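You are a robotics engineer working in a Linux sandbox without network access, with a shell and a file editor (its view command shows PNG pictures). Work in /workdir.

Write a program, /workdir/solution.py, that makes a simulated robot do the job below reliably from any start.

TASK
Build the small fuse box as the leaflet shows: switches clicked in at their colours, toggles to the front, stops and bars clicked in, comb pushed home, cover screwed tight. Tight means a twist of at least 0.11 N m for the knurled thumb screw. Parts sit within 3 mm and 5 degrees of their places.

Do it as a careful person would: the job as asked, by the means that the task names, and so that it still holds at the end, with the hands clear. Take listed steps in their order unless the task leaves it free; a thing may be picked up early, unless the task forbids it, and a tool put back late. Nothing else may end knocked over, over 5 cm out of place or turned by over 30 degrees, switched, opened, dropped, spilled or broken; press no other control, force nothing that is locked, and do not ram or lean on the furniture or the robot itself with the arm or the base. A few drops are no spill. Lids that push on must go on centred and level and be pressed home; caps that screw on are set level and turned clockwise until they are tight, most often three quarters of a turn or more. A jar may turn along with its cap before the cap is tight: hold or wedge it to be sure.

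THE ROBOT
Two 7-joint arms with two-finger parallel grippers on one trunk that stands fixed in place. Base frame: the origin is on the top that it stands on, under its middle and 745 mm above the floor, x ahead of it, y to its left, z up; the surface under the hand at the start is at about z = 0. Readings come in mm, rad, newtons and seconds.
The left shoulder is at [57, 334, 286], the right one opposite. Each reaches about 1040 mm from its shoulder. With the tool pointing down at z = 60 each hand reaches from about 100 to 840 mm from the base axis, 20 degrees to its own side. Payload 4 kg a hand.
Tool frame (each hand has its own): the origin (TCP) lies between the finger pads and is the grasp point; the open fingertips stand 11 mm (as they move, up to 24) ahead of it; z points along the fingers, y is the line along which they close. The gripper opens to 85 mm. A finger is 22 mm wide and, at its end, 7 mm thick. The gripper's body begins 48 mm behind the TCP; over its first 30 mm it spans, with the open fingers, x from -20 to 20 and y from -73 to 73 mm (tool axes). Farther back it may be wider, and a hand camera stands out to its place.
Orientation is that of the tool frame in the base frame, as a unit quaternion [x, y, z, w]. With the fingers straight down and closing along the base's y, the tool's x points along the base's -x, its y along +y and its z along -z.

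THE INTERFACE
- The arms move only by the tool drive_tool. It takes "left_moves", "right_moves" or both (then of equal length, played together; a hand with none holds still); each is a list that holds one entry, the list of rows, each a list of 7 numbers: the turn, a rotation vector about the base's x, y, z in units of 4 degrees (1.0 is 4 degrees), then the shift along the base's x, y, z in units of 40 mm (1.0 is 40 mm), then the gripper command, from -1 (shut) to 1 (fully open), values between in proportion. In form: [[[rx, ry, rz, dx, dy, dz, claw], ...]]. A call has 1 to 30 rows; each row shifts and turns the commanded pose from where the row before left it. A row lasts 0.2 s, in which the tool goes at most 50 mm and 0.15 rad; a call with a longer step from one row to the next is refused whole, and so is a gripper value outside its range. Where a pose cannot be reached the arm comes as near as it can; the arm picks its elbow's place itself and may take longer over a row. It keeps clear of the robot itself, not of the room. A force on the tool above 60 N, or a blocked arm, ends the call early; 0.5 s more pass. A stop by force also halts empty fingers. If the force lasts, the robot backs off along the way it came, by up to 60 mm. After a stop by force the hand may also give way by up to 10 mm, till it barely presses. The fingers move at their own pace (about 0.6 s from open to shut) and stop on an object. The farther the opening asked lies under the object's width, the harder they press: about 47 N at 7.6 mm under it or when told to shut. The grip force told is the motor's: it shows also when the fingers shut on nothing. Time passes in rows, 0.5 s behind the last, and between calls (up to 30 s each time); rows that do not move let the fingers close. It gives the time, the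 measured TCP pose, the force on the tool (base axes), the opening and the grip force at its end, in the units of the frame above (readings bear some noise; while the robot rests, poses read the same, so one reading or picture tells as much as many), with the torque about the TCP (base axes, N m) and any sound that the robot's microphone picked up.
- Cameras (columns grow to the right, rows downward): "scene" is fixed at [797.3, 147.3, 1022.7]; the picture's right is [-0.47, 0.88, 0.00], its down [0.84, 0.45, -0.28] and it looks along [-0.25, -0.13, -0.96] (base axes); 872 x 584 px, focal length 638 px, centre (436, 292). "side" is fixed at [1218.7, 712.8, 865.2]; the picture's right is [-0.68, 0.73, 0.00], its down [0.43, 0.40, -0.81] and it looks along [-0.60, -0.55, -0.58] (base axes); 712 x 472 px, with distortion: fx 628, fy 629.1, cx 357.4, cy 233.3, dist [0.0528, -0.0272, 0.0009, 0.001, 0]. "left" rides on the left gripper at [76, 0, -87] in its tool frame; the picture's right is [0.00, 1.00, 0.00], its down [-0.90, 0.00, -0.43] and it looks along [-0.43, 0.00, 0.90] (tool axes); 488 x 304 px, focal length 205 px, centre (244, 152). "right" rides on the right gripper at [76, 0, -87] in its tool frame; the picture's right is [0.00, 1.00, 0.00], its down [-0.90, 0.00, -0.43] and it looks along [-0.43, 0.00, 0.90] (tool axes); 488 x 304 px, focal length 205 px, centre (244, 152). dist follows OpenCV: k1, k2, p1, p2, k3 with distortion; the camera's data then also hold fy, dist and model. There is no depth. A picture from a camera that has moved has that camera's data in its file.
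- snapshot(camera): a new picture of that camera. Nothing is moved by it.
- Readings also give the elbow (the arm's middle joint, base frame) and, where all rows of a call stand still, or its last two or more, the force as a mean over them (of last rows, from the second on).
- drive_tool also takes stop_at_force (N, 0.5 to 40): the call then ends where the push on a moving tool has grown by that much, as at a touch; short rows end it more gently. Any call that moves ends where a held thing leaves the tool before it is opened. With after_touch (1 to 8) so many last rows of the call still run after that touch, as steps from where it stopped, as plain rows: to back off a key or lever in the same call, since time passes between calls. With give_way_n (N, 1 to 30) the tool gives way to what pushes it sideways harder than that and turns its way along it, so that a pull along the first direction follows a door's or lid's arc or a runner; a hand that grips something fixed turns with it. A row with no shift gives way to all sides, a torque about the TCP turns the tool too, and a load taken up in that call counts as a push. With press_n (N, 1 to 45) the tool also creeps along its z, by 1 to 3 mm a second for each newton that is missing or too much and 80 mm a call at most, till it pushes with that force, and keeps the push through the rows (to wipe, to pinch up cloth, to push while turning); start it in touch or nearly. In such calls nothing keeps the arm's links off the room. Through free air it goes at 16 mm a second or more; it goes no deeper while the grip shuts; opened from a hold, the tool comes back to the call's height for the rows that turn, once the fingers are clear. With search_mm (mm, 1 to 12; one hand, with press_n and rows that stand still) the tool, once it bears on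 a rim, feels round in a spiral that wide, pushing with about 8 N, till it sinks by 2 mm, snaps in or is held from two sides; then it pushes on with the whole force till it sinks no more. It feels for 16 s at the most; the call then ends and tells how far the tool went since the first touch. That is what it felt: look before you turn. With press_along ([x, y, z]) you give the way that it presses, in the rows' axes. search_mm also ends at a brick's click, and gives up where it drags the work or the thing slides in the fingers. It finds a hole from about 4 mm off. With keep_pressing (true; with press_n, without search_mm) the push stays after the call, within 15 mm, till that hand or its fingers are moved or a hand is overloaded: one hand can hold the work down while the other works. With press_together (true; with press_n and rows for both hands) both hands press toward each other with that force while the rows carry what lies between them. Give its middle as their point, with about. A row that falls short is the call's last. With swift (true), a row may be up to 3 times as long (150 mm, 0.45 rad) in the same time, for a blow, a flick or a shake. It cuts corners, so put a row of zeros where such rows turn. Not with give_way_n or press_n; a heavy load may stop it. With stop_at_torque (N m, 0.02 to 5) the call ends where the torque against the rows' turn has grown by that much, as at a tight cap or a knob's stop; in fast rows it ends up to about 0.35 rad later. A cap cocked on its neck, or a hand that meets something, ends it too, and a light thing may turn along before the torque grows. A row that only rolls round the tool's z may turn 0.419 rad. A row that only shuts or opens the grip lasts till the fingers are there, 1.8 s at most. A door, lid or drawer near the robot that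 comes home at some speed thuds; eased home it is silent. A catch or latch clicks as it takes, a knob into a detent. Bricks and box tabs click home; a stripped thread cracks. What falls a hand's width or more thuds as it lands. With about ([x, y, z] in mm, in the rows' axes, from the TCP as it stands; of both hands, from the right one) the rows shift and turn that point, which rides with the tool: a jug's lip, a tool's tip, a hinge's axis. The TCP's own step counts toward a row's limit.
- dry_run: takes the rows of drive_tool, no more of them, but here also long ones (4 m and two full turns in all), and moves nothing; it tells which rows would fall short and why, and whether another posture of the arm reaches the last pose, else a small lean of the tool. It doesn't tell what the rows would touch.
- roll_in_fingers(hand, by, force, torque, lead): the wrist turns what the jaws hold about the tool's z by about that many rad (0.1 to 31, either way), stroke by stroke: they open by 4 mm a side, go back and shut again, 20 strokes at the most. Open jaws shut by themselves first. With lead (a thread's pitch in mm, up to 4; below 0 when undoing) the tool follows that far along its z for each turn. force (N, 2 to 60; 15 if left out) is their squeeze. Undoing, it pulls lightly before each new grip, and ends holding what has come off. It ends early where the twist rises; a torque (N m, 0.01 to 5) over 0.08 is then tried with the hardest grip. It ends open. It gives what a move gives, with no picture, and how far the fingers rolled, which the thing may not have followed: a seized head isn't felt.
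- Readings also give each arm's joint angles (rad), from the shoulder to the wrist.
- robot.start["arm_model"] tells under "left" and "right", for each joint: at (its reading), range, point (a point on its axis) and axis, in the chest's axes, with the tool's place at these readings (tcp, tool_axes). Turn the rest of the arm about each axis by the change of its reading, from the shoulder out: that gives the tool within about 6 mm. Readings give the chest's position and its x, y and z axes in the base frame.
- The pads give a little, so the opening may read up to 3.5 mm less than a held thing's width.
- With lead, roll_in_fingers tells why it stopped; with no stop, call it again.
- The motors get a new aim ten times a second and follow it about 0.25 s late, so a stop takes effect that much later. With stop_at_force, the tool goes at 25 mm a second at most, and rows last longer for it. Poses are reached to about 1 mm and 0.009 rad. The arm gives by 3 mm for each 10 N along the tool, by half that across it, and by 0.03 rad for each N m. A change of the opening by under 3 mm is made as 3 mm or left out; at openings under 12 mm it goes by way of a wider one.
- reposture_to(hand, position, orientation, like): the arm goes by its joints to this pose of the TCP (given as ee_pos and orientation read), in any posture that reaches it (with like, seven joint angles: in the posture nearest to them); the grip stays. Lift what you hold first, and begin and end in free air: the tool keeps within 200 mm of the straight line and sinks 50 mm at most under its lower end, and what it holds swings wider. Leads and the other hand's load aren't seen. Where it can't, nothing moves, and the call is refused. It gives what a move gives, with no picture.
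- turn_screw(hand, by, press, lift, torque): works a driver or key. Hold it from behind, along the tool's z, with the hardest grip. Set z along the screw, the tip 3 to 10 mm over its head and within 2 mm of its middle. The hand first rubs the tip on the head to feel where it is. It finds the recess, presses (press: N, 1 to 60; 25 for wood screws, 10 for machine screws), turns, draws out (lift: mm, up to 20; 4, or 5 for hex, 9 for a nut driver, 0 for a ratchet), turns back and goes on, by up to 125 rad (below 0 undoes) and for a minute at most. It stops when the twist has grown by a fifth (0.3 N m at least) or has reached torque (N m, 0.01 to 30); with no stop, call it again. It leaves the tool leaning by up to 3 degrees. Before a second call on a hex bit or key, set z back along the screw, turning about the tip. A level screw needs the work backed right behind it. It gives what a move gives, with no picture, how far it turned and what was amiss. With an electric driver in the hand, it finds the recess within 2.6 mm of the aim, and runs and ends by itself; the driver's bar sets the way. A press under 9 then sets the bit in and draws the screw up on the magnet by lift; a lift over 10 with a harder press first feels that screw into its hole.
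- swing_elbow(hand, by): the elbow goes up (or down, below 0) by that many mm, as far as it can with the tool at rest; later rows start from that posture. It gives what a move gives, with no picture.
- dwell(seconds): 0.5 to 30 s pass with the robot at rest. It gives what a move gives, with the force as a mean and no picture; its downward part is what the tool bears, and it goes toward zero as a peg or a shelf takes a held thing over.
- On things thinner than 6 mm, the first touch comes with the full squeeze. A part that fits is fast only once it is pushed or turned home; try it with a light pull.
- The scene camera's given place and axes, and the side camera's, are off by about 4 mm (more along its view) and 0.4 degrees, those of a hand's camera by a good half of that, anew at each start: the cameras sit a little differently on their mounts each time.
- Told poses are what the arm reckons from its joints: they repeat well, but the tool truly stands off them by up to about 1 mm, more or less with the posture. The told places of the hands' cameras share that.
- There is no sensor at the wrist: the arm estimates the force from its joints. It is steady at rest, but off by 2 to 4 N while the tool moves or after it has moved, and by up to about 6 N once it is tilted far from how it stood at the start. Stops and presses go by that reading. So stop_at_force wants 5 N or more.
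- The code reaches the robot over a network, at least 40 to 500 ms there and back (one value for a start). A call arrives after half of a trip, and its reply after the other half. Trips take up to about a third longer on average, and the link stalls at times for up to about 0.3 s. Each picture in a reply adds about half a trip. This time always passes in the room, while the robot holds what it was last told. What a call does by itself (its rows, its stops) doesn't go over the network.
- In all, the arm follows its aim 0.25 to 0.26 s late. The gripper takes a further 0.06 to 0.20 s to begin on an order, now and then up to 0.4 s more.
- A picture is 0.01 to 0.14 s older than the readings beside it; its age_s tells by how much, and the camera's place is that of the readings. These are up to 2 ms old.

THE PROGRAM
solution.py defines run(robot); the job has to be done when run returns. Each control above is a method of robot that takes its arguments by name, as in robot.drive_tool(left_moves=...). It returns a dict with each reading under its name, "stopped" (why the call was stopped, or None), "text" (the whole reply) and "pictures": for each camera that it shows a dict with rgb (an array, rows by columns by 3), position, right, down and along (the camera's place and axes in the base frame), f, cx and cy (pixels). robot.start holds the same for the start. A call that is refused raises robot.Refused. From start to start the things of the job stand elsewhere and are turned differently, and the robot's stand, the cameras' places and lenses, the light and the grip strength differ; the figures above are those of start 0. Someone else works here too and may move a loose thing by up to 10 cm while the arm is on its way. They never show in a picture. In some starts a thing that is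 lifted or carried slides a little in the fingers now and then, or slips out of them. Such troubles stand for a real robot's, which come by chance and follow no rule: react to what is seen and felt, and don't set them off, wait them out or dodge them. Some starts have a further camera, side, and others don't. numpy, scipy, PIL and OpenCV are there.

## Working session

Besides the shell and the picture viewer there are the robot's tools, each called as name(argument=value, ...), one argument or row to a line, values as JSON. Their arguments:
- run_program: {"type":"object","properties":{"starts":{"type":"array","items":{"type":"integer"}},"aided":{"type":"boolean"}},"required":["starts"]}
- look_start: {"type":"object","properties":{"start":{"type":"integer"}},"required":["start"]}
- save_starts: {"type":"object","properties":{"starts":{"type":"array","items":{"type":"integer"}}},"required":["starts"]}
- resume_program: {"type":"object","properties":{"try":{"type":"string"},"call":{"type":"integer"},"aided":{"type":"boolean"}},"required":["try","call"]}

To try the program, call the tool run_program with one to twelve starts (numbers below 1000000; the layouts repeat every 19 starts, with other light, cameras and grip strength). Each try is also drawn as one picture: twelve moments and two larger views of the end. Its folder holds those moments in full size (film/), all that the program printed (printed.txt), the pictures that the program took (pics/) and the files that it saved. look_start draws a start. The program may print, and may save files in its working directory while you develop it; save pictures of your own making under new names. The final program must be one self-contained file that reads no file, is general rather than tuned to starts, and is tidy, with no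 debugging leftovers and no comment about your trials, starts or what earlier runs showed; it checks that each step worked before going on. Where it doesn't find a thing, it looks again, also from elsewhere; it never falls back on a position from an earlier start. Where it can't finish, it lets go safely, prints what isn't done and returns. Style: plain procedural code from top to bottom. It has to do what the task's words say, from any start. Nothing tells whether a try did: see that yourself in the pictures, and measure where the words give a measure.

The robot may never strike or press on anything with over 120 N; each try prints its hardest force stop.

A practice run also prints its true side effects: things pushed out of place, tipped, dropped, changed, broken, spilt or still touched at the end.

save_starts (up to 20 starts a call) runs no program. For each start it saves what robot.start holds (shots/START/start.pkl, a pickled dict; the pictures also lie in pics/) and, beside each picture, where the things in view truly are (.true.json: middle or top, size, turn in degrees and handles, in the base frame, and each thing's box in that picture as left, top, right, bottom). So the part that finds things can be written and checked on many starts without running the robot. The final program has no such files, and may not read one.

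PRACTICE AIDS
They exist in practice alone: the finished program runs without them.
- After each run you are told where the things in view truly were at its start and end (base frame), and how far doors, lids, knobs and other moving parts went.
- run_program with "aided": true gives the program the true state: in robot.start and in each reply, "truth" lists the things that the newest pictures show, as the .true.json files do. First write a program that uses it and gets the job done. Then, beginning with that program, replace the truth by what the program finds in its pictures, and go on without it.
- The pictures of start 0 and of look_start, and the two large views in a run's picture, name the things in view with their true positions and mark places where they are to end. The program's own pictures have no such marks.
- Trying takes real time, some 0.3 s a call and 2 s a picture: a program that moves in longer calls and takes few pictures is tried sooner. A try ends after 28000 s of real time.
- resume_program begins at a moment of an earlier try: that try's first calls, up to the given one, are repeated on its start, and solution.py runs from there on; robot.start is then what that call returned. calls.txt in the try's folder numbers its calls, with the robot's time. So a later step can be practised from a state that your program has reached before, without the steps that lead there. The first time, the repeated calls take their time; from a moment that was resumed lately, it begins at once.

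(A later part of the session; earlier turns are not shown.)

```bash
cd /workdir; cat src/00_head.py src/20_arm.py src/50_planning.py src/60_handling.py src/70_job.py
```

```text
"""Builds the small fuse box as its leaflet shows."""

import re
from functools import cache
from types import SimpleNamespace

import cv2
import numpy as np
from scipy.spatial.transform import Rotation

# ---------------------------------------------------------------- the arms

HANDS = ("left", "right")
OPEN = 85.0

state = SimpleNamespace()
state.calls = 0  #DBG


class Dropped(Exception):
    """The held thing has slipped out of the fingers."""


def log(*words):  #DBG
    text = " ".join(f"{word:.2f}" if isinstance(word, (float, np.floating)) else np.array2string(word, precision=1, suppress_small=True, separator=",").replace(" ", "") if isinstance(word, np.ndarray) else str(word) for word in words)  #DBG
    open("log.txt", "a").write(f"[{state.calls} {state.readings['clock']:.0f}] {text}\n")  #DBG
#DBG
#DBG
def command(name, **arguments):
    """One call of the robot; its readings are kept."""
    state.calls += 1  #DBG
    reply = getattr(state.robot, name)(**arguments)
    if reply.get("stopped") or "heard" in reply["text"] or "out of reach" in reply["text"]: log("  *", name, str(reply.get("stopped"))[:90], re.findall(r"heard: (.*)", reply["text"]), "out of reach" * ("out of reach" in reply["text"]))  #DBG
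    state.readings.update(reply)
    state.heard += re.findall(r"heard: (.*)", reply["text"])
    return reply


def tool(hand):
    matrix = Rotation.from_quat(state.readings[hand + "_orientation"]).as_matrix()
    return pose_of(matrix, state.readings[hand + "_ee_pos"])


def joints(hand):
    return np.array(state.readings[hand + "_joint angles"])


def force(hand):
    return np.array(state.readings[hand + "_wrist_force"])


def opening(hand):
    return state.readings[hand + "_grip_width"]


def other(hand):
    return "left" if hand == "right" else "right"


def check_grip(hand):
    if state.held and state.held.hand == hand and (opening(hand) < 1.5 or "left the tool" in state.readings["text"]):
        raise Dropped


def chain(hand, angles):
    """Tool pose, joint points and joint axes of an arm at these joint angles."""
    model = state.arms[hand]
    matrix, offset = np.eye(3), model.chest
    points, axes = [], []
    for point, axis, change in zip(model.point, unit(model.axis), angles - model.at):
        points.append(matrix @ point + offset)
        axes.append(matrix @ axis)
        matrix = matrix @ turn(axis * change)
        offset = points[-1] - matrix @ point
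    return pose_of(matrix @ model.tool_axes.T, matrix @ model.tcp + offset), np.array(points), np.array(axes)


def posture_for(hand, goal):
    """Joint angles for a tool pose with the elbow at its highest, and their strain (0 easy, over 1 at a limit)."""
    model = state.arms[hand]
    upper, fore, last = model.lengths
    wrist = goal[:3, 3] - last * goal[:3, 2] - model.shoulder
    bend = (wrist @ wrist - upper ** 2 - fore ** 2) / (2 * upper * fore)
    if abs(bend) > 0.975:
        return None, np.inf
    bend, swing = np.arccos(bend), np.arctan2(wrist[1], wrist[0])
    lift = np.arctan2(np.hypot(*wrist[:2]), wrist[2]) - np.arctan2(fore * np.sin(bend), upper + fore * np.cos(bend))
    rest = (turn([0, 0, swing]) @ turn([0, lift + bend, 0])).T @ goal[:3, :3] @ model.upright.T
    side = 1 if rest[0, 2] > 0 else -1
    angles = model.signs * [swing, lift, 0, bend, np.arctan2(side * rest[1, 2], side * rest[0, 2]),
                            side * np.arccos(np.clip(rest[2, 2], -1, 1)),
                            np.arctan2(side * rest[2, 1], -side * rest[2, 0])]
    room = np.minimum(angles - model.range[:, 0], model.range[:, 1] - angles)
    tight = np.r_[1 - room / 0.3, 1 - (bend - 0.25) / 0.4, 1 - abs(angles[5]) / 0.4]
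    return angles, np.maximum(tight, 0).sum() + (np.inf if room.min() < 0.04 else 0)


def between(start, goal, step=45.0):
    """Poses on the straight way to the goal, a row apart."""
    rotation, way = turn_vector(goal @ inverse(start)), goal[:3, 3] - start[:3, 3]
    count = int(max(np.linalg.norm(way) / step, np.linalg.norm(rotation) / 0.14)) + 1
    return [pose_of(turn(rotation * part) @ start[:3, :3], start[:3, 3] + way * part)
            for part in np.arange(1, count + 1) / count]


def drive(hand, poses, width=None, **options):
    """Play the poses as rows. Gives the last reply."""
    if width is not None:
        state.width[hand] = width
    claw = float(np.clip(2 * state.width[hand] / OPEN - 1, -1, 1))
    for first in range(0, len(poses), 30):
        rows, last = [], state.aim[hand]
        for pose in poses[first:first + 30]:
            rotation = np.degrees(turn_vector(pose @ inverse(last))) / 4
            rows.append([*map(float, rotation), *map(float, (pose[:3, 3] - last[:3, 3]) / 40), claw])
            last = pose
        reply = command("drive_tool", **{hand + "_moves": [rows]}, **options)
        cut_short = reply["stopped"] or "out of reach" in reply["text"]
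        state.aim[hand] = tool(hand) if cut_short else last
        check_grip(hand)
        if cut_short:
            break
    return reply


def move(hand, *goals, width=None, step=45.0, **options):
    """Go straight from one goal to the next."""
    starts = [state.aim[hand], *goals]
    return drive(hand, [pose for start, goal in zip(starts, goals) for pose in between(start, goal, step)],
                 width, **options)


def settle(hand, goal, width=None, step=45.0):
    """Go to a goal in free air and take out what the arm stands off its aim."""
    move(hand, goal, width=width, step=step)
    for _ in range(2):
        distance, angle = gap_between(tool(hand), goal)
        if distance < 0.5 and angle < 0.3:
            break
        state.aim[hand] = tool(hand)
        move(hand, goal)
    return gap_between(tool(hand), goal)[0] < 2.5


def set_fingers(hand, width):
    return drive(hand, [state.aim[hand]], width)


def reposture(hand, goal):
    """Go by the joints to a pose, in shorter legs where a way is refused. False where it can't be done."""
    start, end, done, leg = joints(hand), posture_for(hand, goal)[0], 0.0, 1.0
    while end is not None and done < 1 and leg > 0.05:
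        part = min(done + leg, 1)
        angles = start + part * (end - start)
        pose = goal if part == 1 else chain(hand, angles)[0]
        try:
            command("reposture_to", hand=hand, position=pose[:3, 3].tolist(), like=angles.tolist(),
                    orientation=Rotation.from_matrix(pose[:3, :3]).as_quat().tolist())
            done = part
        except state.robot.Refused:
            state.calls -= 1; log("REFUSED", done, part)  #DBG
            leg = (part - done) / 2
        state.aim[hand] = tool(hand)
        check_grip(hand)
    return done == 1


def take_over(robot):
    start = robot.start
    state.robot, state.readings, state.heard, state.held, state.arms = robot, dict(start), [], None, {}
    for hand in HANDS:
        model = SimpleNamespace(**{key: np.array(value, float) for key, value in start["arm_model"][hand].items()})
        model.chest, state.arms[hand] = np.array(start["chest position"], float), model
        pose, points, axes = chain(hand, np.zeros(7))
        model.shoulder, model.upright = np.r_[points[0, :2], points[1, 2]], pose[:3, :3]
        model.lengths, model.signs = np.diff(np.r_[points[1::2, 2], pose[2, 3]]), np.sign(axes.sum(axis=1))
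    state.aim = {hand: tool(hand) for hand in HANDS}
    state.width = {hand: OPEN for hand in HANDS}
# ---------------------------------------------------------------- planning

LIFT, LET_GO, OVER_ALL = 115.0, 4.0, 340.0
ROOMS = ((16, 5, 0.0), (9, 2, 0.4), (6, 0, 1.5))  # spare opening, margin round the fingers, cost


def hover(pose, height=LIFT):
    return shift(z=height) @ pose


def backed_off(pose, distance):
    """The tool pose drawn back as steeply upward as it can without moving along the fingers' closing line."""
    return shift(*distance * unit([0, 0, 1] - pose[2, 1] * pose[:3, 1])) @ pose


@cache
def hand_outline(width):
    return np.r_[outline_points(shape_of(gripper_blocks(min(width, OPEN))), 3.5), WRIST_OUTLINE]


def grounds_for(thing):
    """Height maps of what stands round a thing, one for each margin."""
    return [height_map(surroundings(thing), margin) for _, margin, _ in ROOMS]


def room_for(pose, width, grounds):
    """How much wider than the thing the fingers can open at this tool pose, and what that tightness costs."""
    way_in = [pose, backed_off(pose, 25)] if abs(pose[2, 1]) > 0.1 else [pose]
    for (spare, _, cost), ground in zip(ROOMS, grounds):
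        tests = [(pose, width), *[(place, width + spare) for place in way_in]]
        if all(clearance(ground, apply(place, hand_outline(round(wide)))) > 0.2 for place, wide in tests):
            return spare, cost
    return 0, np.inf


def effort(pose, width, grounds):
    """What it costs each hand to hold a thing at this tool pose; infinite where it can't."""
    lean = np.degrees(np.arccos(np.clip(-pose[2, 2], -1, 1)))
    if lean > 62 or abs(pose[2, 1]) > 0.6:
        return np.full(2, np.inf)
    strains = np.array([max(posture_for(hand, place)[1] for place in (pose, hover(pose))) for hand in HANDS])
    return strains + lean / 40 + (room_for(pose, width, grounds)[1] if strains.min() < np.inf else 0)


def efforts(grips, pose, grounds, seating=False):
    """The efforts of these grips on a thing at this pose, for each hand."""
    return np.reshape([effort(pose @ grip.pose, grip.width, grounds) if grip.seats or not seating else [np.inf] * 2
                       for grip in grips], (-1, 2))


def seats_for(kind, seat):
    """The ways in which a thing fits its seat on the base."""
    return [seat @ about_z(angle) for angle in range(0, 360, kind.period)]


def with_first_turn(kind, costs):
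    """The costs of the ways to seat a thing, given that a screw is turned on to the next way before it is let go."""
    return np.maximum(costs, np.roll(costs, 1, axis=0)) if kind is KINDS["screw"] else np.array(costs)


def seating_efforts(kind, seat, grounds):
    exact = grounds[-1:] * len(ROOMS)
    costs = [efforts(kind.grips, state.base.pose @ way, exact, True) for way in seats_for(kind, seat)]
    return with_first_turn(kind, costs).min(axis=0)


def free_poses(kind, grounds):
    """Poses in which a thing can be put down on free parts of the mat."""
    room = cv2.distanceTransform(np.uint8(np.abs(grounds[0] - MAT_TOP) < 0.6), cv2.DIST_L2, 3)
    poses = []
    for _ in range(9):
        place = cv2.minMaxLoc(room)[3]
        cv2.circle(room, place, 70, 0, -1)
        spot_pose = placed(state.bench, [*(place - MAP_ORIGIN), MAT_TOP])
        poses += [spot_pose @ about_z(angle) @ rest @ shift(*-kind.middle)
                  for angle in range(0, 360, 45) for rest in kind.rests]
    return [pose for pose in poses if np.abs(height_at(grounds[0], apply(pose, kind.outline)) - MAT_TOP).max() < 0.6]


def detours(kind, seat, grounds):
    """Poses to put a thing down in, the efforts of the grips there, and what remains to do from each."""
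    poses, seating = free_poses(kind, grounds), seating_efforts(kind, seat, grounds)
    taking, leaving = [np.reshape([efforts(kind.grips, hover(pose, gap), grounds) for pose in poses],
                                  (-1, *seating.shape)) for gap in (0, LET_GO)]
    upright = 7.0 if kind is KINDS["screw"] else 2.0
    risk, onward = np.array([upright if pose[2, 2] > 0.9 else 3.0 for pose in poses]), seating
    for _ in range(3):
        remaining = (taking + onward).min(axis=(1, 2), initial=np.inf) + risk
        onward = np.minimum(seating, (leaving + remaining[:, None, None]).min(axis=0, initial=np.inf))
    return poses, onward, remaining


def taking_efforts(thing, pose, grips, grounds):
    """The efforts of taking a thing up; grips that are near a hand count less, those that have failed more."""
    costs = efforts(grips, pose, grounds) + [0.4 * is_parked(hand) for hand in HANDS]
    for number in np.flatnonzero(costs.min(axis=1) < np.inf):
        grip = grips[number]
        costs[number] += [min(0.004 * sum(gap_between(tool(hand), hover(pose @ grip.pose))), 0.5) for hand in HANDS]
        costs[number] += grip.cost + 0.6 * sum(max(gap_between(grip.pose, one.pose)) < 8 for one in thing.failed) ** 2
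    return costs


def choose_grip(thing, seat):
    """The best way to take a thing up on its way to its seat: cost, hand and grip.

    Of the poses in which the thing looks the same, it is given the one that goes with the grip.
    """
    kind, grounds = thing.kind, grounds_for(thing)
    poses = seats_for(kind, untwisted(kind, thing.pose))
    here = np.array([taking_efforts(thing, pose, kind.grips, grounds) for pose in poses])
    costs = here + seating_efforts(kind, seat, grounds)
    if costs.min() > 3.4 and here.min() < np.inf:
        costs = here + detours(kind, seat, grounds)[1]
    pose, grip, hand = np.unravel_index(costs.argmin(), costs.shape)
    thing.pose = poses[pose]
    usual = costs.min(), HANDS[hand], kind.grips[grip]
    if costs.min() < np.inf and len(thing.failed) < 3:
        return usual
    return min(usual, choose_face_grip(thing, seat, grounds), key=lambda plan: plan[0])


def entry(thing, grip):
    """The tool pose from which the hand goes straight into a grip: from above, but from behind at a tall thing."""
    grasp = thing.pose @ grip.pose
    if is_tall(thing):
        return grasp @ shift(z=-45)
    top, tips = apply(thing.pose, thing.kind.outline)[:, 2].max(), apply(grasp, hand_outline(round(grip.width)))
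    return backed_off(grasp, top - tips[:, 2].min() + 12)


def fouls(thing, grip):
    """Whether the hand would strike the thing itself on its way into this grip."""
    ways = [grip.pose, *between(grip.pose, inverse(thing.pose) @ entry(thing, grip), 14)]
    return any(within(thing.kind.shape, apply(way, hand_outline(round(grip.width + 5))), 1).any() for way in ways)


def choose_face_grip(thing, seat, grounds):
    """The best way to get a thing by any two faces to a free part of the mat: cost, hand and grip."""
    grips, best = face_grips(thing.name), (np.inf, None, None)
    here, (poses, _, remaining) = taking_efforts(thing, thing.pose, grips, grounds), detours(thing.kind, seat, grounds)
    remaining = np.minimum(remaining, 30)
    for number in np.argsort(here.min(axis=1))[:400]:
        grip = grips[number]
        if here[number].min() + remaining.min(initial=np.inf) < best[0] - 2 and not fouls(thing, grip):
            leaving = np.array([effort(hover(pose, LET_GO) @ grip.pose, grip.width, grounds) for pose in poses])
            costs = here[number] + (leaving + remaining[:, None]).min(axis=0)
            best = min(best, (costs.min(), HANDS[costs.argmin()], grip), key=lambda plan: plan[0])
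    log("  face grips", len(grips), (here.min(axis=1) < np.inf).sum(), best[0])  #DBG
    return best


def rough_grip(thing):
    """The tool's pose in the held thing's frame; a slide or a slight swing since it was gripped is left out."""
    return thing.grip.pose if gap_between(inverse(thing.hold), thing.grip.pose)[1] < 6 else inverse(thing.hold)
< truncated lines 333-406 >
...st[1]
    log("  TIGHT WAY", best[0])  #DBG
    return best[1]


def parking(hand):
    side, foot = 1 if hand == "left" else -1, shift(*state.arms[hand].shoulder[:2])
    return foot @ about_z(35 * side) @ shift(480, 0, 380) @ about_z(90 * side) @ POINT_DOWN


def is_parked(hand):
    return gap_between(tool(hand), parking(hand))[0] < 30


def views_of(hand, target, count, distance):
    """Tool poses, well apart, from which a hand's camera looks down at the target."""
    ground, views = height_map(surroundings(), 15), []
    for aside in (0, 70):
        aim = target + aside * unit((state.arms[hand].shoulder - target) * [1, 1, 0])
        for lean in (0, 20):
            away = about_z(heading(target - state.arms[hand].shoulder)) @ about_y(-lean)
            for angle in range(0, 360, 15):
                pose = away @ about_z(angle) @ POINT_DOWN
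                pose = placed(pose, aim - apply(pose @ state.lens, [0, 0, distance]))
                if clearance(ground, apply(pose, hand_outline(OPEN))) > 20:
                    views.append((posture_for(hand, pose)[1] + aside / 200 + lean / 60, pose))
    views, chosen = [view for view in views if view[0] < 2], []
    while views and len(chosen) < count:
        chosen.append(min(views, key=lambda view: view[0] - sum(
            np.sqrt(gap_between(view[1], pose)[1] / 90) for pose in chosen))[1])
    return chosen
# ---------------------------------------------------------------- moving about and looking round

DOWN = np.array([0.0, 0.0, -1.0])
LOOKOUTS = [(0, -60), (0, 90), (300, -60), (-300, -60), (360, 130), (-360, 130)]


def travel(hand, goal, alone=True):
    """Bring a hand over everything to a pose in free air, with the other arm out of its way."""
    if alone:
        park(other(hand))
    distance, angle = gap_between(tool(hand), goal)
    state.aim[hand] = tool(hand)
    if distance > 30 or angle > 12:
        first, *stops = plan_way(hand, goal)
        if first[2, 3] > tool(hand)[2, 3] + 2:
            move(hand, first, step=25)
        if not all(reposture(hand, pose) for pose in stops):
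            log("  STRAIGHT WAY")  #DBG
            move(hand, raised(tool(hand), OVER_ALL), raised(goal, OVER_ALL), step=25)
        if state.held and CHANCE.random() < TEST.get("drop_way", 0): test_drop(hand)  #DBG
    return gap_between(tool(hand), hover(goal, tool(hand)[2, 3] - goal[2, 3]))[0] < 35 and settle(hand, goal, step=25)


def test_drop(hand):  #DBG
    log("  TEST DROP", state.held.name)  #DBG
    thing, state.held = state.held, None  #DBG
    settle(hand, shift(*CHANCE.normal(size=2) * TEST.get("scatter", 25)) @ tool(hand))  #DBG
    drive(hand, [shift(*CHANCE.normal(size=2) * 12) @ state.aim[hand]], min(OPEN, thing.grip.width + 20))  #DBG
    state.held = thing  #DBG
    raise Dropped  #DBG
#DBG
#DBG
def park(hand):
    if not is_parked(hand):
        travel(hand, parking(hand), alone=False)


def lower(hand, goal):
    """Go gently to a goal among other things. False where the hand meets something on the way."""
    state.aim[hand] = tool(hand)
    return not move(hand, goal, stop_at_force=10)["stopped"]


def rise(hand, height):
    """Straight up to this height, gently at first."""
    start = state.aim[hand]
    gentle = raised(start, min(height, start[2, 3] + 24))
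    drive(hand, between(start, gentle, 6) + between(gentle, raised(start, height), 15))


def missing_parts():
    return [thing for thing in state.things if thing.pose is None and thing.name != "holder"]


def survey():
    """With both arms out of the way, check where everything is and search for what isn't there."""
    for hand in HANDS:
        park(hand)
    picture = look("scene")
    expect(picture, surroundings())
    check_base(picture)
    expect(picture, surroundings(*state.things[1:]))
    for thing in state.things[1:]:
        if thing.pose is not None:
            pose, share = refine(picture, thing, thing.pose)
            moved = gap_between(pose @ shift(*thing.kind.middle), thing.pose @ shift(*thing.kind.middle))[0]
            if share < LEAST_SHARE or likeness(picture, thing.kind, pose) < 0.03 or moved > 6:
                log("  gone", thing.name, share, likeness(picture, thing.kind, pose), moved)  #DBG
                lose(thing)
    spot_missing(picture)
    spot(picture, missing_parts(), (state.bench @ shift(y=80), MAT_X + 130, MAT_Y + 110))
    log("survey: missing", [thing.name for thing in state.things if thing.pose is None])  #DBG


def hand_for(place):
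    return min(HANDS, key=lambda hand: np.linalg.norm(state.arms[hand].shoulder - place) + 200 * is_parked(hand))


def inspect(place, things, distance=260):
    """Search round a place for these things with a hand's camera, from three sides."""
    hand = hand_for(place)
    park(other(hand))
    set_fingers(hand, OPEN)
    pictures = [look(hand) for pose in views_of(hand, np.r_[place[:2], 30], 3, distance) if travel(hand, pose)]
    log("inspect", place, [thing.name for thing in things], len(pictures))  #DBG
    for picture in pictures:
        expect(picture, surroundings())
    for thing in things if len(pictures) > 1 else ():
        spot_tumbled(pictures, thing, place)


def look_again(thing):
    """Search for a thing where it was last seen: from near by, and if need be from farther off."""
    lose(thing)
    for distance in (280,) if thing.kind.big else (215, 280):
        if thing.pose is None:
            inspect(thing.last, [thing], distance)


def search(name, doubtful=0.0):
    """Look for what has gone from its place: from afar, then where it was last seen.

    Things of this name are searched for all over, as long as they are missing or no more than doubtfully seen.
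    """
    state.leads = []
    survey()
    leads = [place for one, place in state.leads if one == name]
    places = [thing.last for thing in missing_parts() if thing.last is not None]
    while places:
        place = places[0]
        inspect(place, [thing for thing in missing_parts()
                        if thing.last is not None and np.linalg.norm((thing.last - place)[:2]) < 100])
        places = [one for one in places if np.linalg.norm((one - place)[:2]) >= 100]
    for place in [*leads[:2], *apply(state.bench, np.array(LOOKOUTS) @ np.eye(2, 3))]:
        wanted = [thing for thing in state.things
                  if thing.name == name and (thing.pose is None or thing.clarity < doubtful)]
        if wanted:
            inspect(place, wanted, 300)


def calibrate(hand):
    """Find how a hand's camera sits on its mount, from views of the base from three sides."""
    base = state.base
    pictures = [look(hand) for pose in views_of(hand, apply(base.pose, [0, 0, 20]), 3, 290) if travel(hand, pose)]
    if len(pictures) < 3:
        return False
    state.mount[hand] = np.eye(4)
    expect(pictures[0], surroundings())
    expect(pictures[0], surroundings(base))
    guess = polish(pictures[0], base.kind, base.pose)[1]
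    pose, share = fit(pictures, base.kind.shape, guess, [6, 6, 0.05, 0.01, 0.01, 3], surroundings(base),
                      [2.5] * 3 + [0.3] * 3, (12, 9, 6, 4, 3, 2, 1.5, 1.5))
    log("calibrated", hand, state.mount[hand][:3, 3], np.degrees(turn_vector(state.mount[hand])), "share", share, "base", pose[:3, 3], heading(pose[:3, 0]))  #DBG
    if share > SURE_SHARE:
        base.pose = pose
    return share > SURE_SHARE


# ---------------------------------------------------------------- taking up and putting down

def draw_back(hand, thing):
    """Take the open fingers off a thing the way they came."""
    move(hand, state.aim[hand] @ shift(z=-45) if is_tall(thing) else backed_off(state.aim[hand], 10), step=6)


def let_go(pose):
    """Open the fingers just wide enough and draw the hand up. The thing is then at this pose."""
    thing, hand, state.held = state.held, state.held.hand, None
    spare = room_for(tool(hand), thing.grip.width, grounds_for(thing))[0]
    set_fingers(hand, min(OPEN, max(thing.grip.width, opening(hand)) + max(spare, 6)))
    thing.pose, height = pose, tool(hand)[2, 3] + LIFT
    if is_tall(thing):
        draw_back(hand, thing)
    rise(hand, height)


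def pick_up(hand, thing, grip):
    """From over the thing: look once more from near by, grip it and lift it."""
    grasp, height = thing.pose @ grip.pose, tool(hand)[2, 3]
    wide = min(OPEN, grip.width + room_for(grasp, grip.width, grounds_for(thing))[0])
    set_fingers(hand, wide)
    settle(hand, raised(entry(thing, grip), height))
    clear = lower(hand, entry(thing, grip))
    if clear:
        pose, share = refine(look(hand), thing, thing.pose)
        moved = gap_between(pose @ grip.pose, grasp)
        log("  near", (pose @ grip.pose - grasp)[:3, 3], moved[1], "share", share, "wide", wide)  #DBG
        clear = share > (LEAST_SHARE if is_level(pose) else FAINT_SHARE) and max(moved) < 6
    if clear:
        thing.pose, grasp = pose, pose @ grip.pose
        settle(hand, hover(entry(thing, grip), -2))
        clear = lower(hand, grasp) and gap_between(tool(hand), grasp)[0] < 2.5
        reached = tool(hand)  #DBG
        if not clear: log("  blocked", (reached - grasp)[:3, 3], force(hand))  #DBG
    if clear:
        set_fingers(hand, 0)
        log("  gripped", opening(hand), "F", force(hand), "err", (tool(hand) - grasp)[:3, 3])  #DBG
        clear = grip.width - 5 < opening(hand) < grip.width + 3
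        if not clear:
            set_fingers(hand, wide)
    if not clear:
        thing.failed.append(grip)
        draw_back(hand, thing)
        rise(hand, height)
        return False
    slid = (inverse(grasp) @ tool(hand))[:3, 3] * [1, 0, 1]
    thing.origin, thing.hand, thing.grip, thing.failed, thing.fast = thing.pose, hand, grip, [], False
    thing.hold = thing.taken = inverse(grip.pose @ shift(*slid))
    lose(thing)
    state.held = thing
    state.heard.clear()
    rise(hand, height)
    return True


def put_down(seat):
    """Set the held thing down on a free part of the mat, so that it can be taken up better."""
    thing, hand = state.held, state.held.hand
    pose, goal = choose_rest(hand, seat)
    log("put down at", apply(pose, thing.kind.middle), heading(pose[:3, 0]), "z row", pose[2, :3], "tool z", goal[:3, 2] * 90)  #DBG
    if not travel(hand, hover(goal)):
        goal = raised(tool(hand), goal[2, 3])
    fingers = apply(goal, hand_outline(round(thing.grip.width)))[:, 2].min()
    lower(hand, hover(goal, max(-1.5, MAT_TOP + 0.5 - fingers)))
    let_go(placed(pose, pose[:3, 3] + (apply(tool(hand) @ thing.hold, thing.kind.middle)
                                       - apply(pose, thing.kind.middle)) * [1, 1, 0]))


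def drag_clear(thing):
    """Draw a thing that can't be gripped to where it has more room, with the shut fingertips on its top."""
    plan = choose_drag(thing)
    log("drag", plan and (plan[0], plan[1][:3, 3], plan[2]))  #DBG
    if plan:
        hand, pose, way = plan
        set_fingers(hand, 0)
        if travel(hand, hover(pose)) and lower(hand, hover(pose, 12)):
            lower(hand, hover(pose, -8))
            move(hand, shift(*way) @ hover(tool(hand), -1.5), step=5, stop_at_force=20)
        rise(hand, pose[2, 3] + LIFT)
    thing.failed = []


def after_drop():
    """Note where the held thing was lost, and draw the hand out."""
    thing, hand, state.held = state.held, state.held.hand, None
    thing.last, thing.fast = apply(tool(hand) @ thing.hold, thing.kind.middle), has_snapped()
    log("DROPPED", thing.name, thing.last, "kit", apply(inverse(state.base.pose), thing.last), state.heard)  #DBG
    state.aim[hand] = tool(hand)
    rise(hand, max(tool(hand)[2, 3], 190))
# ---------------------------------------------------------------- the job

STEPS = [*[(colour + " switch", shift(x, RAIL_Y, RAIL_TOP - NOTCH), click_in, check_click)
           for (colour, _), x in zip(SWITCH_ROW, SWITCH_X)],
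         *[("end stop", shift(94.4 * end, RAIL_Y, RAIL_TOP - NOTCH), click_in, check_click) for end in (-1, 1)],
         ("blue bar", shift(-POCKET_X, POCKET_Y, PLATE_TOP), click_in, check_click),
         ("green bar", shift(POCKET_X, POCKET_Y, PLATE_TOP), click_in, check_click),
         ("comb", shift(COMB_X, COMB_Y - COMB_PUSH, RIB_TOP), lay_on_ribs, push_home),
         ("cover", shift(0, 0, PLATE_TOP), slip_in, check_cover),
         *[("screw", shift(POST_X * end, RAIL_Y, PLATE_TOP + COVER_TOP - SCREW_DROP), slip_in, turn_tight)
           for end in (-1, 1)]]


def get_ready(robot):
    """Clear the view, find the mat and everything on it, and learn how the cameras sit."""
    take_over(robot)
    state.lens = inverse(tool("left")) @ picture_of(robot.start["pictures"]["left"], "left").told
    state.mount, state.mat_tones, state.leads = {camera: np.eye(4) for camera in ("scene", *HANDS)}, {}, []
    state.things = [SimpleNamespace(name=name, kind=KINDS[name], pose=None, clarity=0.0, last=None, former=[], views=[],
                                    failed=[], fast=False)
                    for name in ["base", *[step[0] for step in STEPS], "holder", "holder"]]
    state.base = state.things[0]
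    for hand in HANDS:
        reposture(hand, parking(hand))
    for _ in range(3):
        picture = look("scene")
        state.bench = find_bench(picture)
        if state.bench is None:
            continue
        state.leaflet = find_leaflet(picture)
        for thing in state.things:
            lose(thing)
        spot_missing(picture, [1e6])
        seen_at = state.base.pose
        if seen_at is not None and all(calibrate(hand) for hand in HANDS[::-1]):
            correction = state.base.pose @ inverse(seen_at)
            state.mount["scene"] = inverse(picture.told) @ correction @ camera_pose(picture)
            log("scene correction", (state.base.pose - seen_at)[:3, 3])  #DBG
            fit([picture], state.base.kind.shape, state.base.pose, [1e-3] * 6, [], [4] * 3 + [0.2] * 3, (3, 2, 1.5))
            state.bench = find_bench(picture)
            state.leaflet = find_leaflet(picture)
            for thing in state.things[1:]:
                lose(thing)
            spot_missing(picture)
            log("ready: missing", [thing.name for thing in state.things if thing.pose is None])  #DBG
            return True
    return False


def run(robot):
    if "resume" in TEST:  #DBG
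        exec(open("/workdir/dev/resume.py").read(), globals())  #DBG
        return resume(robot)  #DBG
    done = 0
    try:
        if get_ready(robot):
            while done < len(STEPS) and install(*STEPS[done]):
                done += 1
    except robot.Refused as refusal:
        print("The robot refused a move:", refusal)
        if state.held:
            put_down(STEPS[done][1])
    for hand in HANDS:
        park(hand)
    log("END", done, "cpu", time.process_time())  #DBG
    look("scene")  #DBG
    print("Not done: " + ", ".join(step[0] for step in STEPS[done:]) if done < len(STEPS) else "The fuse box is built.")
```

```bash
cd /workdir; sed -n 150,235p src/50_planning.py; cat src/65_fasten.py
```

```text
def rough_grip(thing):
    """The tool's pose in the held thing's frame; a slide or a slight swing since it was gripped is left out."""
    return thing.grip.pose if gap_between(inverse(thing.hold), thing.grip.pose)[1] < 6 else inverse(thing.hold)


def choose_seat(hand, seat):
    """Of the ways in which the held thing fits its seat, the best that the hand can reach; None if there is none."""
    thing, ways = state.held, seats_for(state.held.kind, seat)
    grounds, poses = grounds_for(thing)[-1:] * len(ROOMS), [state.base.pose @ way @ rough_grip(thing) for way in ways]
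    costs = with_first_turn(thing.kind, [effort(pose, thing.grip.width, grounds)[HANDS.index(hand)] for pose in poses])
    costs += [0.002 * gap_between(pose, tool(hand))[1] for pose in poses]
    return ways[np.argmin(costs)] if min(costs) < np.inf and thing.grip.seats else None


def joint_travel(hand, goal):
    angles = posture_for(hand, goal)[0]
    return np.inf if angles is None else np.abs(angles - joints(hand)).sum()


def choose_rest(hand, seat):
    """Where to put the held thing down so as to take it up better: its pose and the tool's."""
    thing, grounds = state.held, grounds_for(state.held)
    poses, _, remaining = detours(thing.kind, seat, grounds)
    for grip in (rough_grip(thing), thing.grip.pose):
        costs = [effort(hover(pose, LET_GO) @ grip, thing.grip.width, grounds)[HANDS.index(hand)] + min(rest, 30)
                 + 0.05 * joint_travel(hand, hover(pose) @ grip) for pose, rest in zip(poses, remaining)]
        if min(costs, default=np.inf) < np.inf:
            return poses[np.argmin(costs)], poses[np.argmin(costs)] @ grip
    return thing.origin, thing.origin @ thing.grip.pose


def choose_drag(thing):
    """How to draw a thing out of a tight place by its top: the hand, the tool's pose on it and the way; or None."""
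    ground, crowd = [height_map(surroundings(thing), margin) for margin in (0, 25)]
    outline, middle, options = apply(thing.pose, thing.kind.outline), middle_of(thing), []
    ways = [distance * about_z(angle)[:3, 0] for angle in range(0, 360, 15) for distance in (15, 30, 50)]
    ways = [way for way in ways if apply(inverse(state.bench), middle + way)[1] > 20 - MAT_Y]
    hindrance = [np.maximum(height_at(crowd, outline + way) - outline[:, 2], 0).mean() - 5 * min(
        0, *[clearance(ground, outline + part * way) for part in (0.25, 0.5, 0.75, 1)]) for way in ways]
    way, top = ways[np.argmin(hindrance)], outline[np.linalg.norm((outline - middle)[:, :2], axis=1) < 12, 2].max()
    for lean in (0, 20, 35):
        for angle in range(0, 360, 30):
            for side in (0, 180):
                pose = shift(*middle[:2], top) @ about_z(angle) @ about_y(lean) @ about_z(side) @ POINT_DOWN
                pose = pose @ shift(z=-fingertip(0))
                if all(clearance(ground, apply(pose, hand_outline(0)) + part * way) > 1 for part in (0, 0.5, 1)):
                    options += [(max(posture_for(hand, place)[1] for place in (pose, hover(pose))) + lean / 40,
                                 (hand, pose, way)) for hand in HANDS]
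    return min([option for option in options if option[0] < np.inf], key=lambda option: option[0], default=(0, None))[1]


def way_room(hand, poses, ground, outline):
    """How far the hand stays over everything while it goes by its joints from pose to pose."""
    postures = [posture_for(hand, pose)[0] for pose in poses]
    if any(angles is None for angles in postures):
        return -np.inf
    return min(clearance(ground, apply(chain(hand, start + (end - start) * part)[0], outline))
               for start, end in zip(postures, postures[1:]) for part in np.linspace(0.05, 0.95, 16))


def plan_way(hand, goal):
    """Poses to pass by the joints, from straight over the tool's place to straight over the goal."""
    start, ground, outline = tool(hand), height_map(surroundings(), 8), hand_outline(round(state.width[hand]))
    if state.held:
        outline = np.r_[hand_outline(round(opening(hand))), apply(state.held.hold, state.held.kind.outline)]
    best = (-np.inf, [start, goal])
    for height in range(100, 420, 30):
        highs, lows = [raised(pose, max(pose[2, 3], height)) for pose in (start, goal)], [best[1][0], best[1][-1]]
        first, last = [high if posture_for(hand, high)[1] < 2 else low for high, low in zip(highs, lows)]
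        middle = shift(*(first[:3, 3] + last[:3, 3]) / 2)
        for stops in ([], [placed(first, middle[:3, 3])], [placed(last, middle[:3, 3])], [placed(first, last[:3, 3])],
                      [placed(last, first[:3, 3])]):
            if all(posture_for(hand, pose)[1] < 2 for pose in stops):
                room = way_room(hand, [first, *stops, last], ground, outline)
                best = max(best, (room, [first, *stops, last]), key=lambda pair: pair[0])
                if room > 15:
                    return best[1]
    log("  TIGHT WAY", best[0])  #DBG
    return best[1]


def parking(hand):
    side, foot = 1 if hand == "left" else -1, shift(*state.arms[hand].shoulder[:2])
    return foot @ about_z(35 * side) @ shift(480, 0, 380) @ about_z(90 * side) @ POINT_DOWN
# ---------------------------------------------------------------- fastening

def seated_tool(way):
    """The tool pose that has the held thing in its seat."""
    return state.base.pose @ way @ inverse(state.held.hold)


def bring_over(seat, gap, aside=0.0):
    """Bring the held thing to this gap over its seat, so far aside along the rail. Gives the way it fits, or None."""
    hand = state.held.hand
    for _ in range(3):
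        way = choose_seat(hand, seat)
        if way is None or not travel(hand, hover(seated_tool(way))):
            break
        if CHANCE.random() < TEST.get("drop_seat", 0): test_drop(hand)  #DBG
        planned, picture = seated_tool(way), look(hand)
        if not (check_hold(picture) and check_base(picture)):
            break
        goal = seated_tool(way)
        if gap_between(goal, planned)[0] > 20 or gap_between(goal, planned)[1] > 5:
            continue
        offset = shift(*aside * state.base.pose[:3, 0])
        settle(hand, offset @ raised(goal, tool(hand)[2, 3]))
        if lower(hand, offset @ hover(goal, gap)) and check_base(look(hand)):
            log("  lined up", (seated_tool(way) - goal)[:3, 3], gap_between(seated_tool(way), goal)[1])  #DBG
            if max(gap_between(seated_tool(way), goal)) < 4:
                return way
        rise(hand, goal[2, 3] + LIFT)
    return None


def has_snapped():
    return "snap" in "".join(state.heard)


def push(hand, way, most, rest):
    """Push on in short steps, giving way to the sides, till something snaps or the force is reached."""
    trace = []  #DBG
    for _ in range(14):
        felt = force(hand) - rest
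        along = -felt @ way
        trace.append(f"{tool(hand)[:3, 3] @ way:.1f}:{along:.0f}")  #DBG
        if along > most or has_snapped():
            break
        if move(hand, shift(*(4 * way + 0.25 * (felt + along * way) * (along > 6))) @ state.aim[hand])["stopped"]:
            break
    log("  push", *trace, state.heard, felt)  #DBG
    move(hand, tool(hand))


def feel_in(seated, rim, has_taken):
    """Lower the held thing past a rim so far over its seat; where it doesn't go in, try again round about."""
    hand = state.held.hand
    for x, y in sorted(grid(1.4, 1.4, 0.7), key=np.linalg.norm)[:13]:
        aim = shift(*state.base.pose[:3, :2] @ [x, y]) @ seated
        settle(hand, hover(aim, rim + 5))
        move(hand, hover(aim, rim - 4.5), step=3)
        log("  feel", x, y, (tool(hand) - seated)[:3, 3], force(hand))  #DBG
        if tool(hand)[2, 3] < seated[2, 3] + rim - 2 and has_taken(aim):
            return True
        move(hand, raised(state.aim[hand], aim[2, 3] + rim + 5), step=6)
    return False


def sinks_home(seated):
    lower(state.held.hand, hover(seated, -2))
    log("  felt in", (tool(state.held.hand) - seated)[:3, 3], force(state.held.hand))  #DBG
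    return tool(state.held.hand)[2, 3] < seated[2, 3] + 3.5


def starts_thread(seated):
    """Press the held screw lightly into its hole and turn it; a light pull tells whether the thread has taken."""
    hand = state.held.hand
    lower(hand, hover(seated, -5))
    log("  felt in", (tool(hand) - seated)[:3, 3], force(hand))  #DBG
    pressed, axis = hover(tool(hand), -2), shift(*(tool(hand) @ state.held.hold)[:3, 3])
    drive(hand, [axis @ about_z(-angle) @ inverse(axis) @ pressed for angle in np.linspace(0, FIRST_TURN, 6)])
    turned = tool(hand)
    move(hand, hover(turned, 4.5))
    taken = tool(hand)[2, 3] < turned[2, 3] + 1.5
    log("  thread", taken, (turned - seated)[:3, 3], "pulled", (tool(hand) - turned)[:3, 3], force(hand))  #DBG
    move(hand, turned if taken else state.aim[hand])
    return taken


def is_at(thing, seat, leeway=(3, 3, 3), angle=5):
    """Whether a thing is no farther from a seat than the leeway along each axis of the kit, and no more askew."""
    pose = inverse(state.base.pose) @ thing.pose
    return any((np.abs((pose - way)[:3] @ np.r_[thing.kind.middle, 1]) < leeway).all()
               and gap_between(pose, way)[1] < angle for way in seats_for(thing.kind, seat))


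def sits_at(thing, seat, leeway=(2, 2, 2), angle=4):
    """Check in pictures, from where the hand is or else from other sides, that a thing sits at a seat."""
    place = apply(state.base.pose @ seat, thing.kind.middle)
    hand = hand_for(place)
    for view in range(3):
        if view and not all(travel(hand, pose) for pose in views_of(hand, place, 2, 240)[view - 1:view]):
            continue
        picture, thing.pose, thing.views = look(hand), state.base.pose @ seat, []
        if check_base(picture):
            thing.pose, share = fit([picture], thing.kind.shape, state.base.pose @ seat, [2, 2, 0.4, 0.5, 0.5, 2],
                                    surroundings(thing), pivot=shift(*thing.kind.middle))
            log("  sits", (inverse(state.base.pose @ seat) @ thing.pose)[:3, 3], gap_between(state.base.pose @ seat, thing.pose)[1], "share", share)  #DBG
            if share > (LEAST_SHARE if thing.fast else SURE_SHARE) and is_at(thing, seat, leeway, angle):
                return True
    return False


def build_in(thing, seat):
    """If the thing is seen in its seat, it counts as a piece of the base from now on."""
    if not sits_at(thing, seat):
        return False
    state.base.kind = built_kind(state.base.kind.blocks + [(seat @ pose, *rest) for pose, *rest in thing.kind.blocks])
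    state.things = [one for one in state.things if one is not thing]
    state.built.append((thing.name, seat))  #DBG
    return True


def click_in(seat):
    """Press the held switch, stop or bar into its seat till it clicks."""
    thing, hand = state.held, state.held.hand
    aside = 0.0 if "bar" in thing.name else 2.5 * (np.sign(seat[0, 3]) if "stop" in thing.name else 1)
    for attempt in range(3):
        way = bring_over(seat, 12, aside)
        if way is None:
            return
        seated = shift(*0.1 * aside * state.base.pose[:3, 0]) @ seated_tool(way)
        settle(hand, hover(seated, 10))
        rest = force(hand)
        lower(hand, hover(seated, 1))
        log("  down", (tool(hand) - seated)[:3, 3], force(hand) - rest)  #DBG
        if tool(hand)[2, 3] < seated[2, 3] + 4:
            push(hand, DOWN, 44 + 4 * attempt, rest)
        thing.fast = has_snapped() or not lower(hand, hover(tool(hand), 15))
        if thing.fast:
            return let_go(state.base.pose @ way)
        rise(hand, seated[2, 3] + LIFT)


def check_click(thing, seat):
    return thing.fast and is_at(thing, seat) and build_in(thing, seat)


def lay_on_ribs(seat):
    """Lay the held comb on its ribs, in front of the switches."""
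    hand, way = state.held.hand, bring_over(seat, 12)
    if way is None:
        return
    seated = seated_tool(way)
    if TEST.get("comb_off"): seated = shift(*TEST.pop("comb_off") * state.base.pose[:3, 0]) @ hover(seated, 9)  #DBG
    settle(hand, hover(seated, 10))
    lower(hand, hover(seated, -1.5))
    if check_hold(look(hand)):
        return let_go(state.base.pose @ way)
    rise(hand, seated[2, 3] + LIFT)


def is_on_ribs(comb, aside=3):
    return is_at(comb, shift(COMB_X, COMB_Y - 13, RIB_TOP), (aside, 17, 1.5), 6)


def check_comb(hand, comb):
    """Measure where the comb lies in front of the switches. False unless it lies flat between its guides."""
    picture = look(hand)
    check_base(picture)
    lose(comb)
    places = [state.base.pose @ shift(COMB_X, COMB_Y - short, RIB_TOP) for short in range(0, 28, 4)]
    comb.pose, share = max((refine(picture, comb, place) for place in places), key=lambda pair: pair[1])
    log("  comb lies", (inverse(state.base.pose) @ comb.pose)[:3, 3] - [COMB_X, COMB_Y, RIB_TOP], np.degrees(turn_vector(inverse(state.base.pose) @ comb.pose)), "share", share)  #DBG
    if share < 0.7 or not is_on_ribs(comb, 1.8):
        look_again(comb)
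    return comb.pose is not None and is_on_ribs(comb)


def push_home(comb, seat):
    """Push the comb along its ribs into the switches, with the tips of the shut fingers."""
    hand, seat = hand_for(middle_of(comb)), shift(y=COMB_PUSH) @ seat
    if not (is_on_ribs(comb) and check_comb(hand, comb)):
        return False
    poses = [state.base.pose @ seat @ shift(2.5, -22.5, 2.5) @ about_z(angle) @ POINT_DOWN @ shift(z=-fingertip(0))
             for angle in (90, -90)]
    home = min(poses, key=lambda pose: posture_for(hand, pose)[1] + gap_between(pose, tool(hand))[1] / 300)
    way = state.base.pose[:3, 1]
    start = shift(*-32 * way) @ home
    set_fingers(hand, 0)
    if travel(hand, hover(start)) and lower(hand, start):
        settle(hand, start)
        move(hand, shift(*0.5 * way) @ home, step=3)
        log("  comb", (tool(hand) - home)[:3, 3], force(hand), state.heard)  #DBG
        move(hand, shift(*-6 * way) @ home)
    rise(hand, home[2, 3] + LIFT)
    set_fingers(hand, OPEN)
    return check_comb(hand, comb) and is_at(comb, seat, (2, 2, 2)) and build_in(comb, seat)


def slip_in(seat):
    """Lower the held cover over the switches, or start the held screw in its hole."""
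    hand = state.held.hand
    rim, has_taken = (SCREW_DROP, starts_thread) if state.held.name == "screw" else (COVER_DROP, sinks_home)
    for _ in range(2):
        way = bring_over(seat, rim + 13)
        if way is None:
            return
        seated = seated_tool(way)
        if feel_in(seated, rim, has_taken):
            return let_go(state.base.pose @ way)
        rise(hand, seated[2, 3] + LIFT)


def check_cover(thing, seat):
    return is_at(thing, seat) and build_in(thing, seat)


def tighten(hand, grasp):
    """Turn the screw between the fingers clockwise, stroke by stroke, till they slip on it. False if they never do."""
    twists = []
    for _ in range(60):
        set_fingers(hand, 0)
        if not 17 < opening(hand) < 26 or gap_between(state.aim[hand], grasp @ about_z(-30))[1] > 2:
            break
        if drive(hand, [hover(grasp, -1) @ about_z(angle) for angle in (-10, 10, 30)])["stopped"]:
            break
        lag = 30 - np.degrees(turn_vector(inverse(grasp) @ tool(hand))[2])
        twists.append((state.readings[hand + "_ft_torque"][2] + lag / 2.2) / 2)
        log("  stroke", len(twists), state.readings[hand + "_ft_torque"][2], lag, force(hand), opening(hand))  #DBG
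        grasp = shift(*0.08 * force(hand)[:2]) @ grasp
        set_fingers(hand, 28)
        if len(twists) > 12 and np.mean(twists[-3:]) > np.median(twists[:-3]) + 0.16:
            return True
        drive(hand, [grasp @ about_z(angle) for angle in (10, -10, -30)])
    set_fingers(hand, 28)
    return False


def turn_tight(thing, seat):
    """Screw in the thumb screw that stands in its hole."""
    if not is_at(thing, shift(z=-THREAD / 2) @ seat, (3, 3, THREAD), 20):
        return False
    tight = shift(z=-THREAD) @ seat
    grasps = [(hand, state.base.pose @ tight @ shift(z=15) @ about_z(flip) @ POINT_DOWN @ shift(z=-fingertip(22)))
              for hand in HANDS for flip in (0, 180)]
    hand, grasp = min(grasps, key=lambda pair: 0.4 * is_parked(pair[0]) + gap_between(pair[1], tool(pair[0]))[1] / 500
                      + max(posture_for(pair[0], pair[1] @ about_z(angle))[1] for angle in range(-30, 31, 15)))
    set_fingers(hand, 28)
    if not (travel(hand, hover(grasp, 50)) and (sits_at(thing, seat) or sits_at(thing, tight))):
        return False
    grasp = shift(*(thing.pose - grasp)[:2, 3]) @ grasp
    slipped = travel(hand, hover(grasp, 50)) and settle(hand, hover(grasp, 28)) and lower(hand, grasp) \
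        and settle(hand, grasp @ about_z(-30)) and tighten(hand, grasp)
    move(hand, raised(grasp, tool(hand)[2, 3]))
    rise(hand, grasp[2, 3] + 50)
    return slipped and build_in(thing, tight)


def known(name):
    return [thing for thing in state.things if thing.name == name and thing.pose is not None]


def get_unstuck(name, thing, setbacks):
    """With no way to take a thing of this name up: look at it again, make room for it or search afresh, by turns."""
    if thing is None or setbacks % 3 == 0:
        for one in known(name) if setbacks > 2 else ():
            lose(one)
        return search(name, 1.05 * (setbacks > 1))
    if setbacks % 3 == 2:
        drag_clear(thing)
    look_again(thing)


def install(name, seat, bring_in, finish):
    """Fetch a thing of this name (by way of the mat, if it needs another grip), bring it to its seat and finish it."""
    seen, chosen, looks, setbacks, tries = None, None, 0, 0, 0
    log("=====", name, "cpu", time.process_time(), "MB", resource.getrusage(resource.RUSAGE_SELF).ru_maxrss // 1000)  #DBG
    for _ in range(100):
        if any(finish(thing, seat) for thing in known(name)):
            return True
        things = known(name)
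        loose = [] if any(thing.fast for thing in things) else [one for one in things if one is chosen] or things
        plans = [(*choose_grip(thing, seat), thing) for thing in loose]
        cost, hand, grip, thing = min(plans, key=lambda plan: plan[0], default=(np.inf, None, None, None))
        if cost == np.inf or len(thing.failed) > 5:
            log("no plan", len(things))  #DBG
            setbacks += 1
            if setbacks > (9 if thing else 4):
                break
            get_unstuck(name, thing, setbacks)
            continue
        above = hover(thing.pose @ grip.pose)
        distance, angle = gap_between(tool(hand), above)
        log("plan", hand, "cost", cost, "grip", grip.width, grip.seats, "tool", above[:3, 3], heading(above[:3, 0]), "lean", np.degrees(np.arccos(-above[2, 2] * 0.999999)))  #DBG
        if seen is not thing or distance > 30 or angle > 15:
            looks += 1
            seen = thing if looks % 6 and travel(hand, above) and locate(hand, thing) else None
            if seen is None:
                thing.failed.append(grip)
                look_again(thing)
            continue
        seen, chosen, looks = None, thing, 0
        try:
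            if not pick_up(hand, thing, grip):
                look_again(thing)
                continue
            setbacks, tries = 0, tries + grip.seats
            if check_hold(look(hand)):
                bring_in(seat)
            if state.held:
                put_down(seat)
                if tries > 2:
                    tries = 0
                    search(name)
        except Dropped:
            after_drop()
            search(name)
    return False
```

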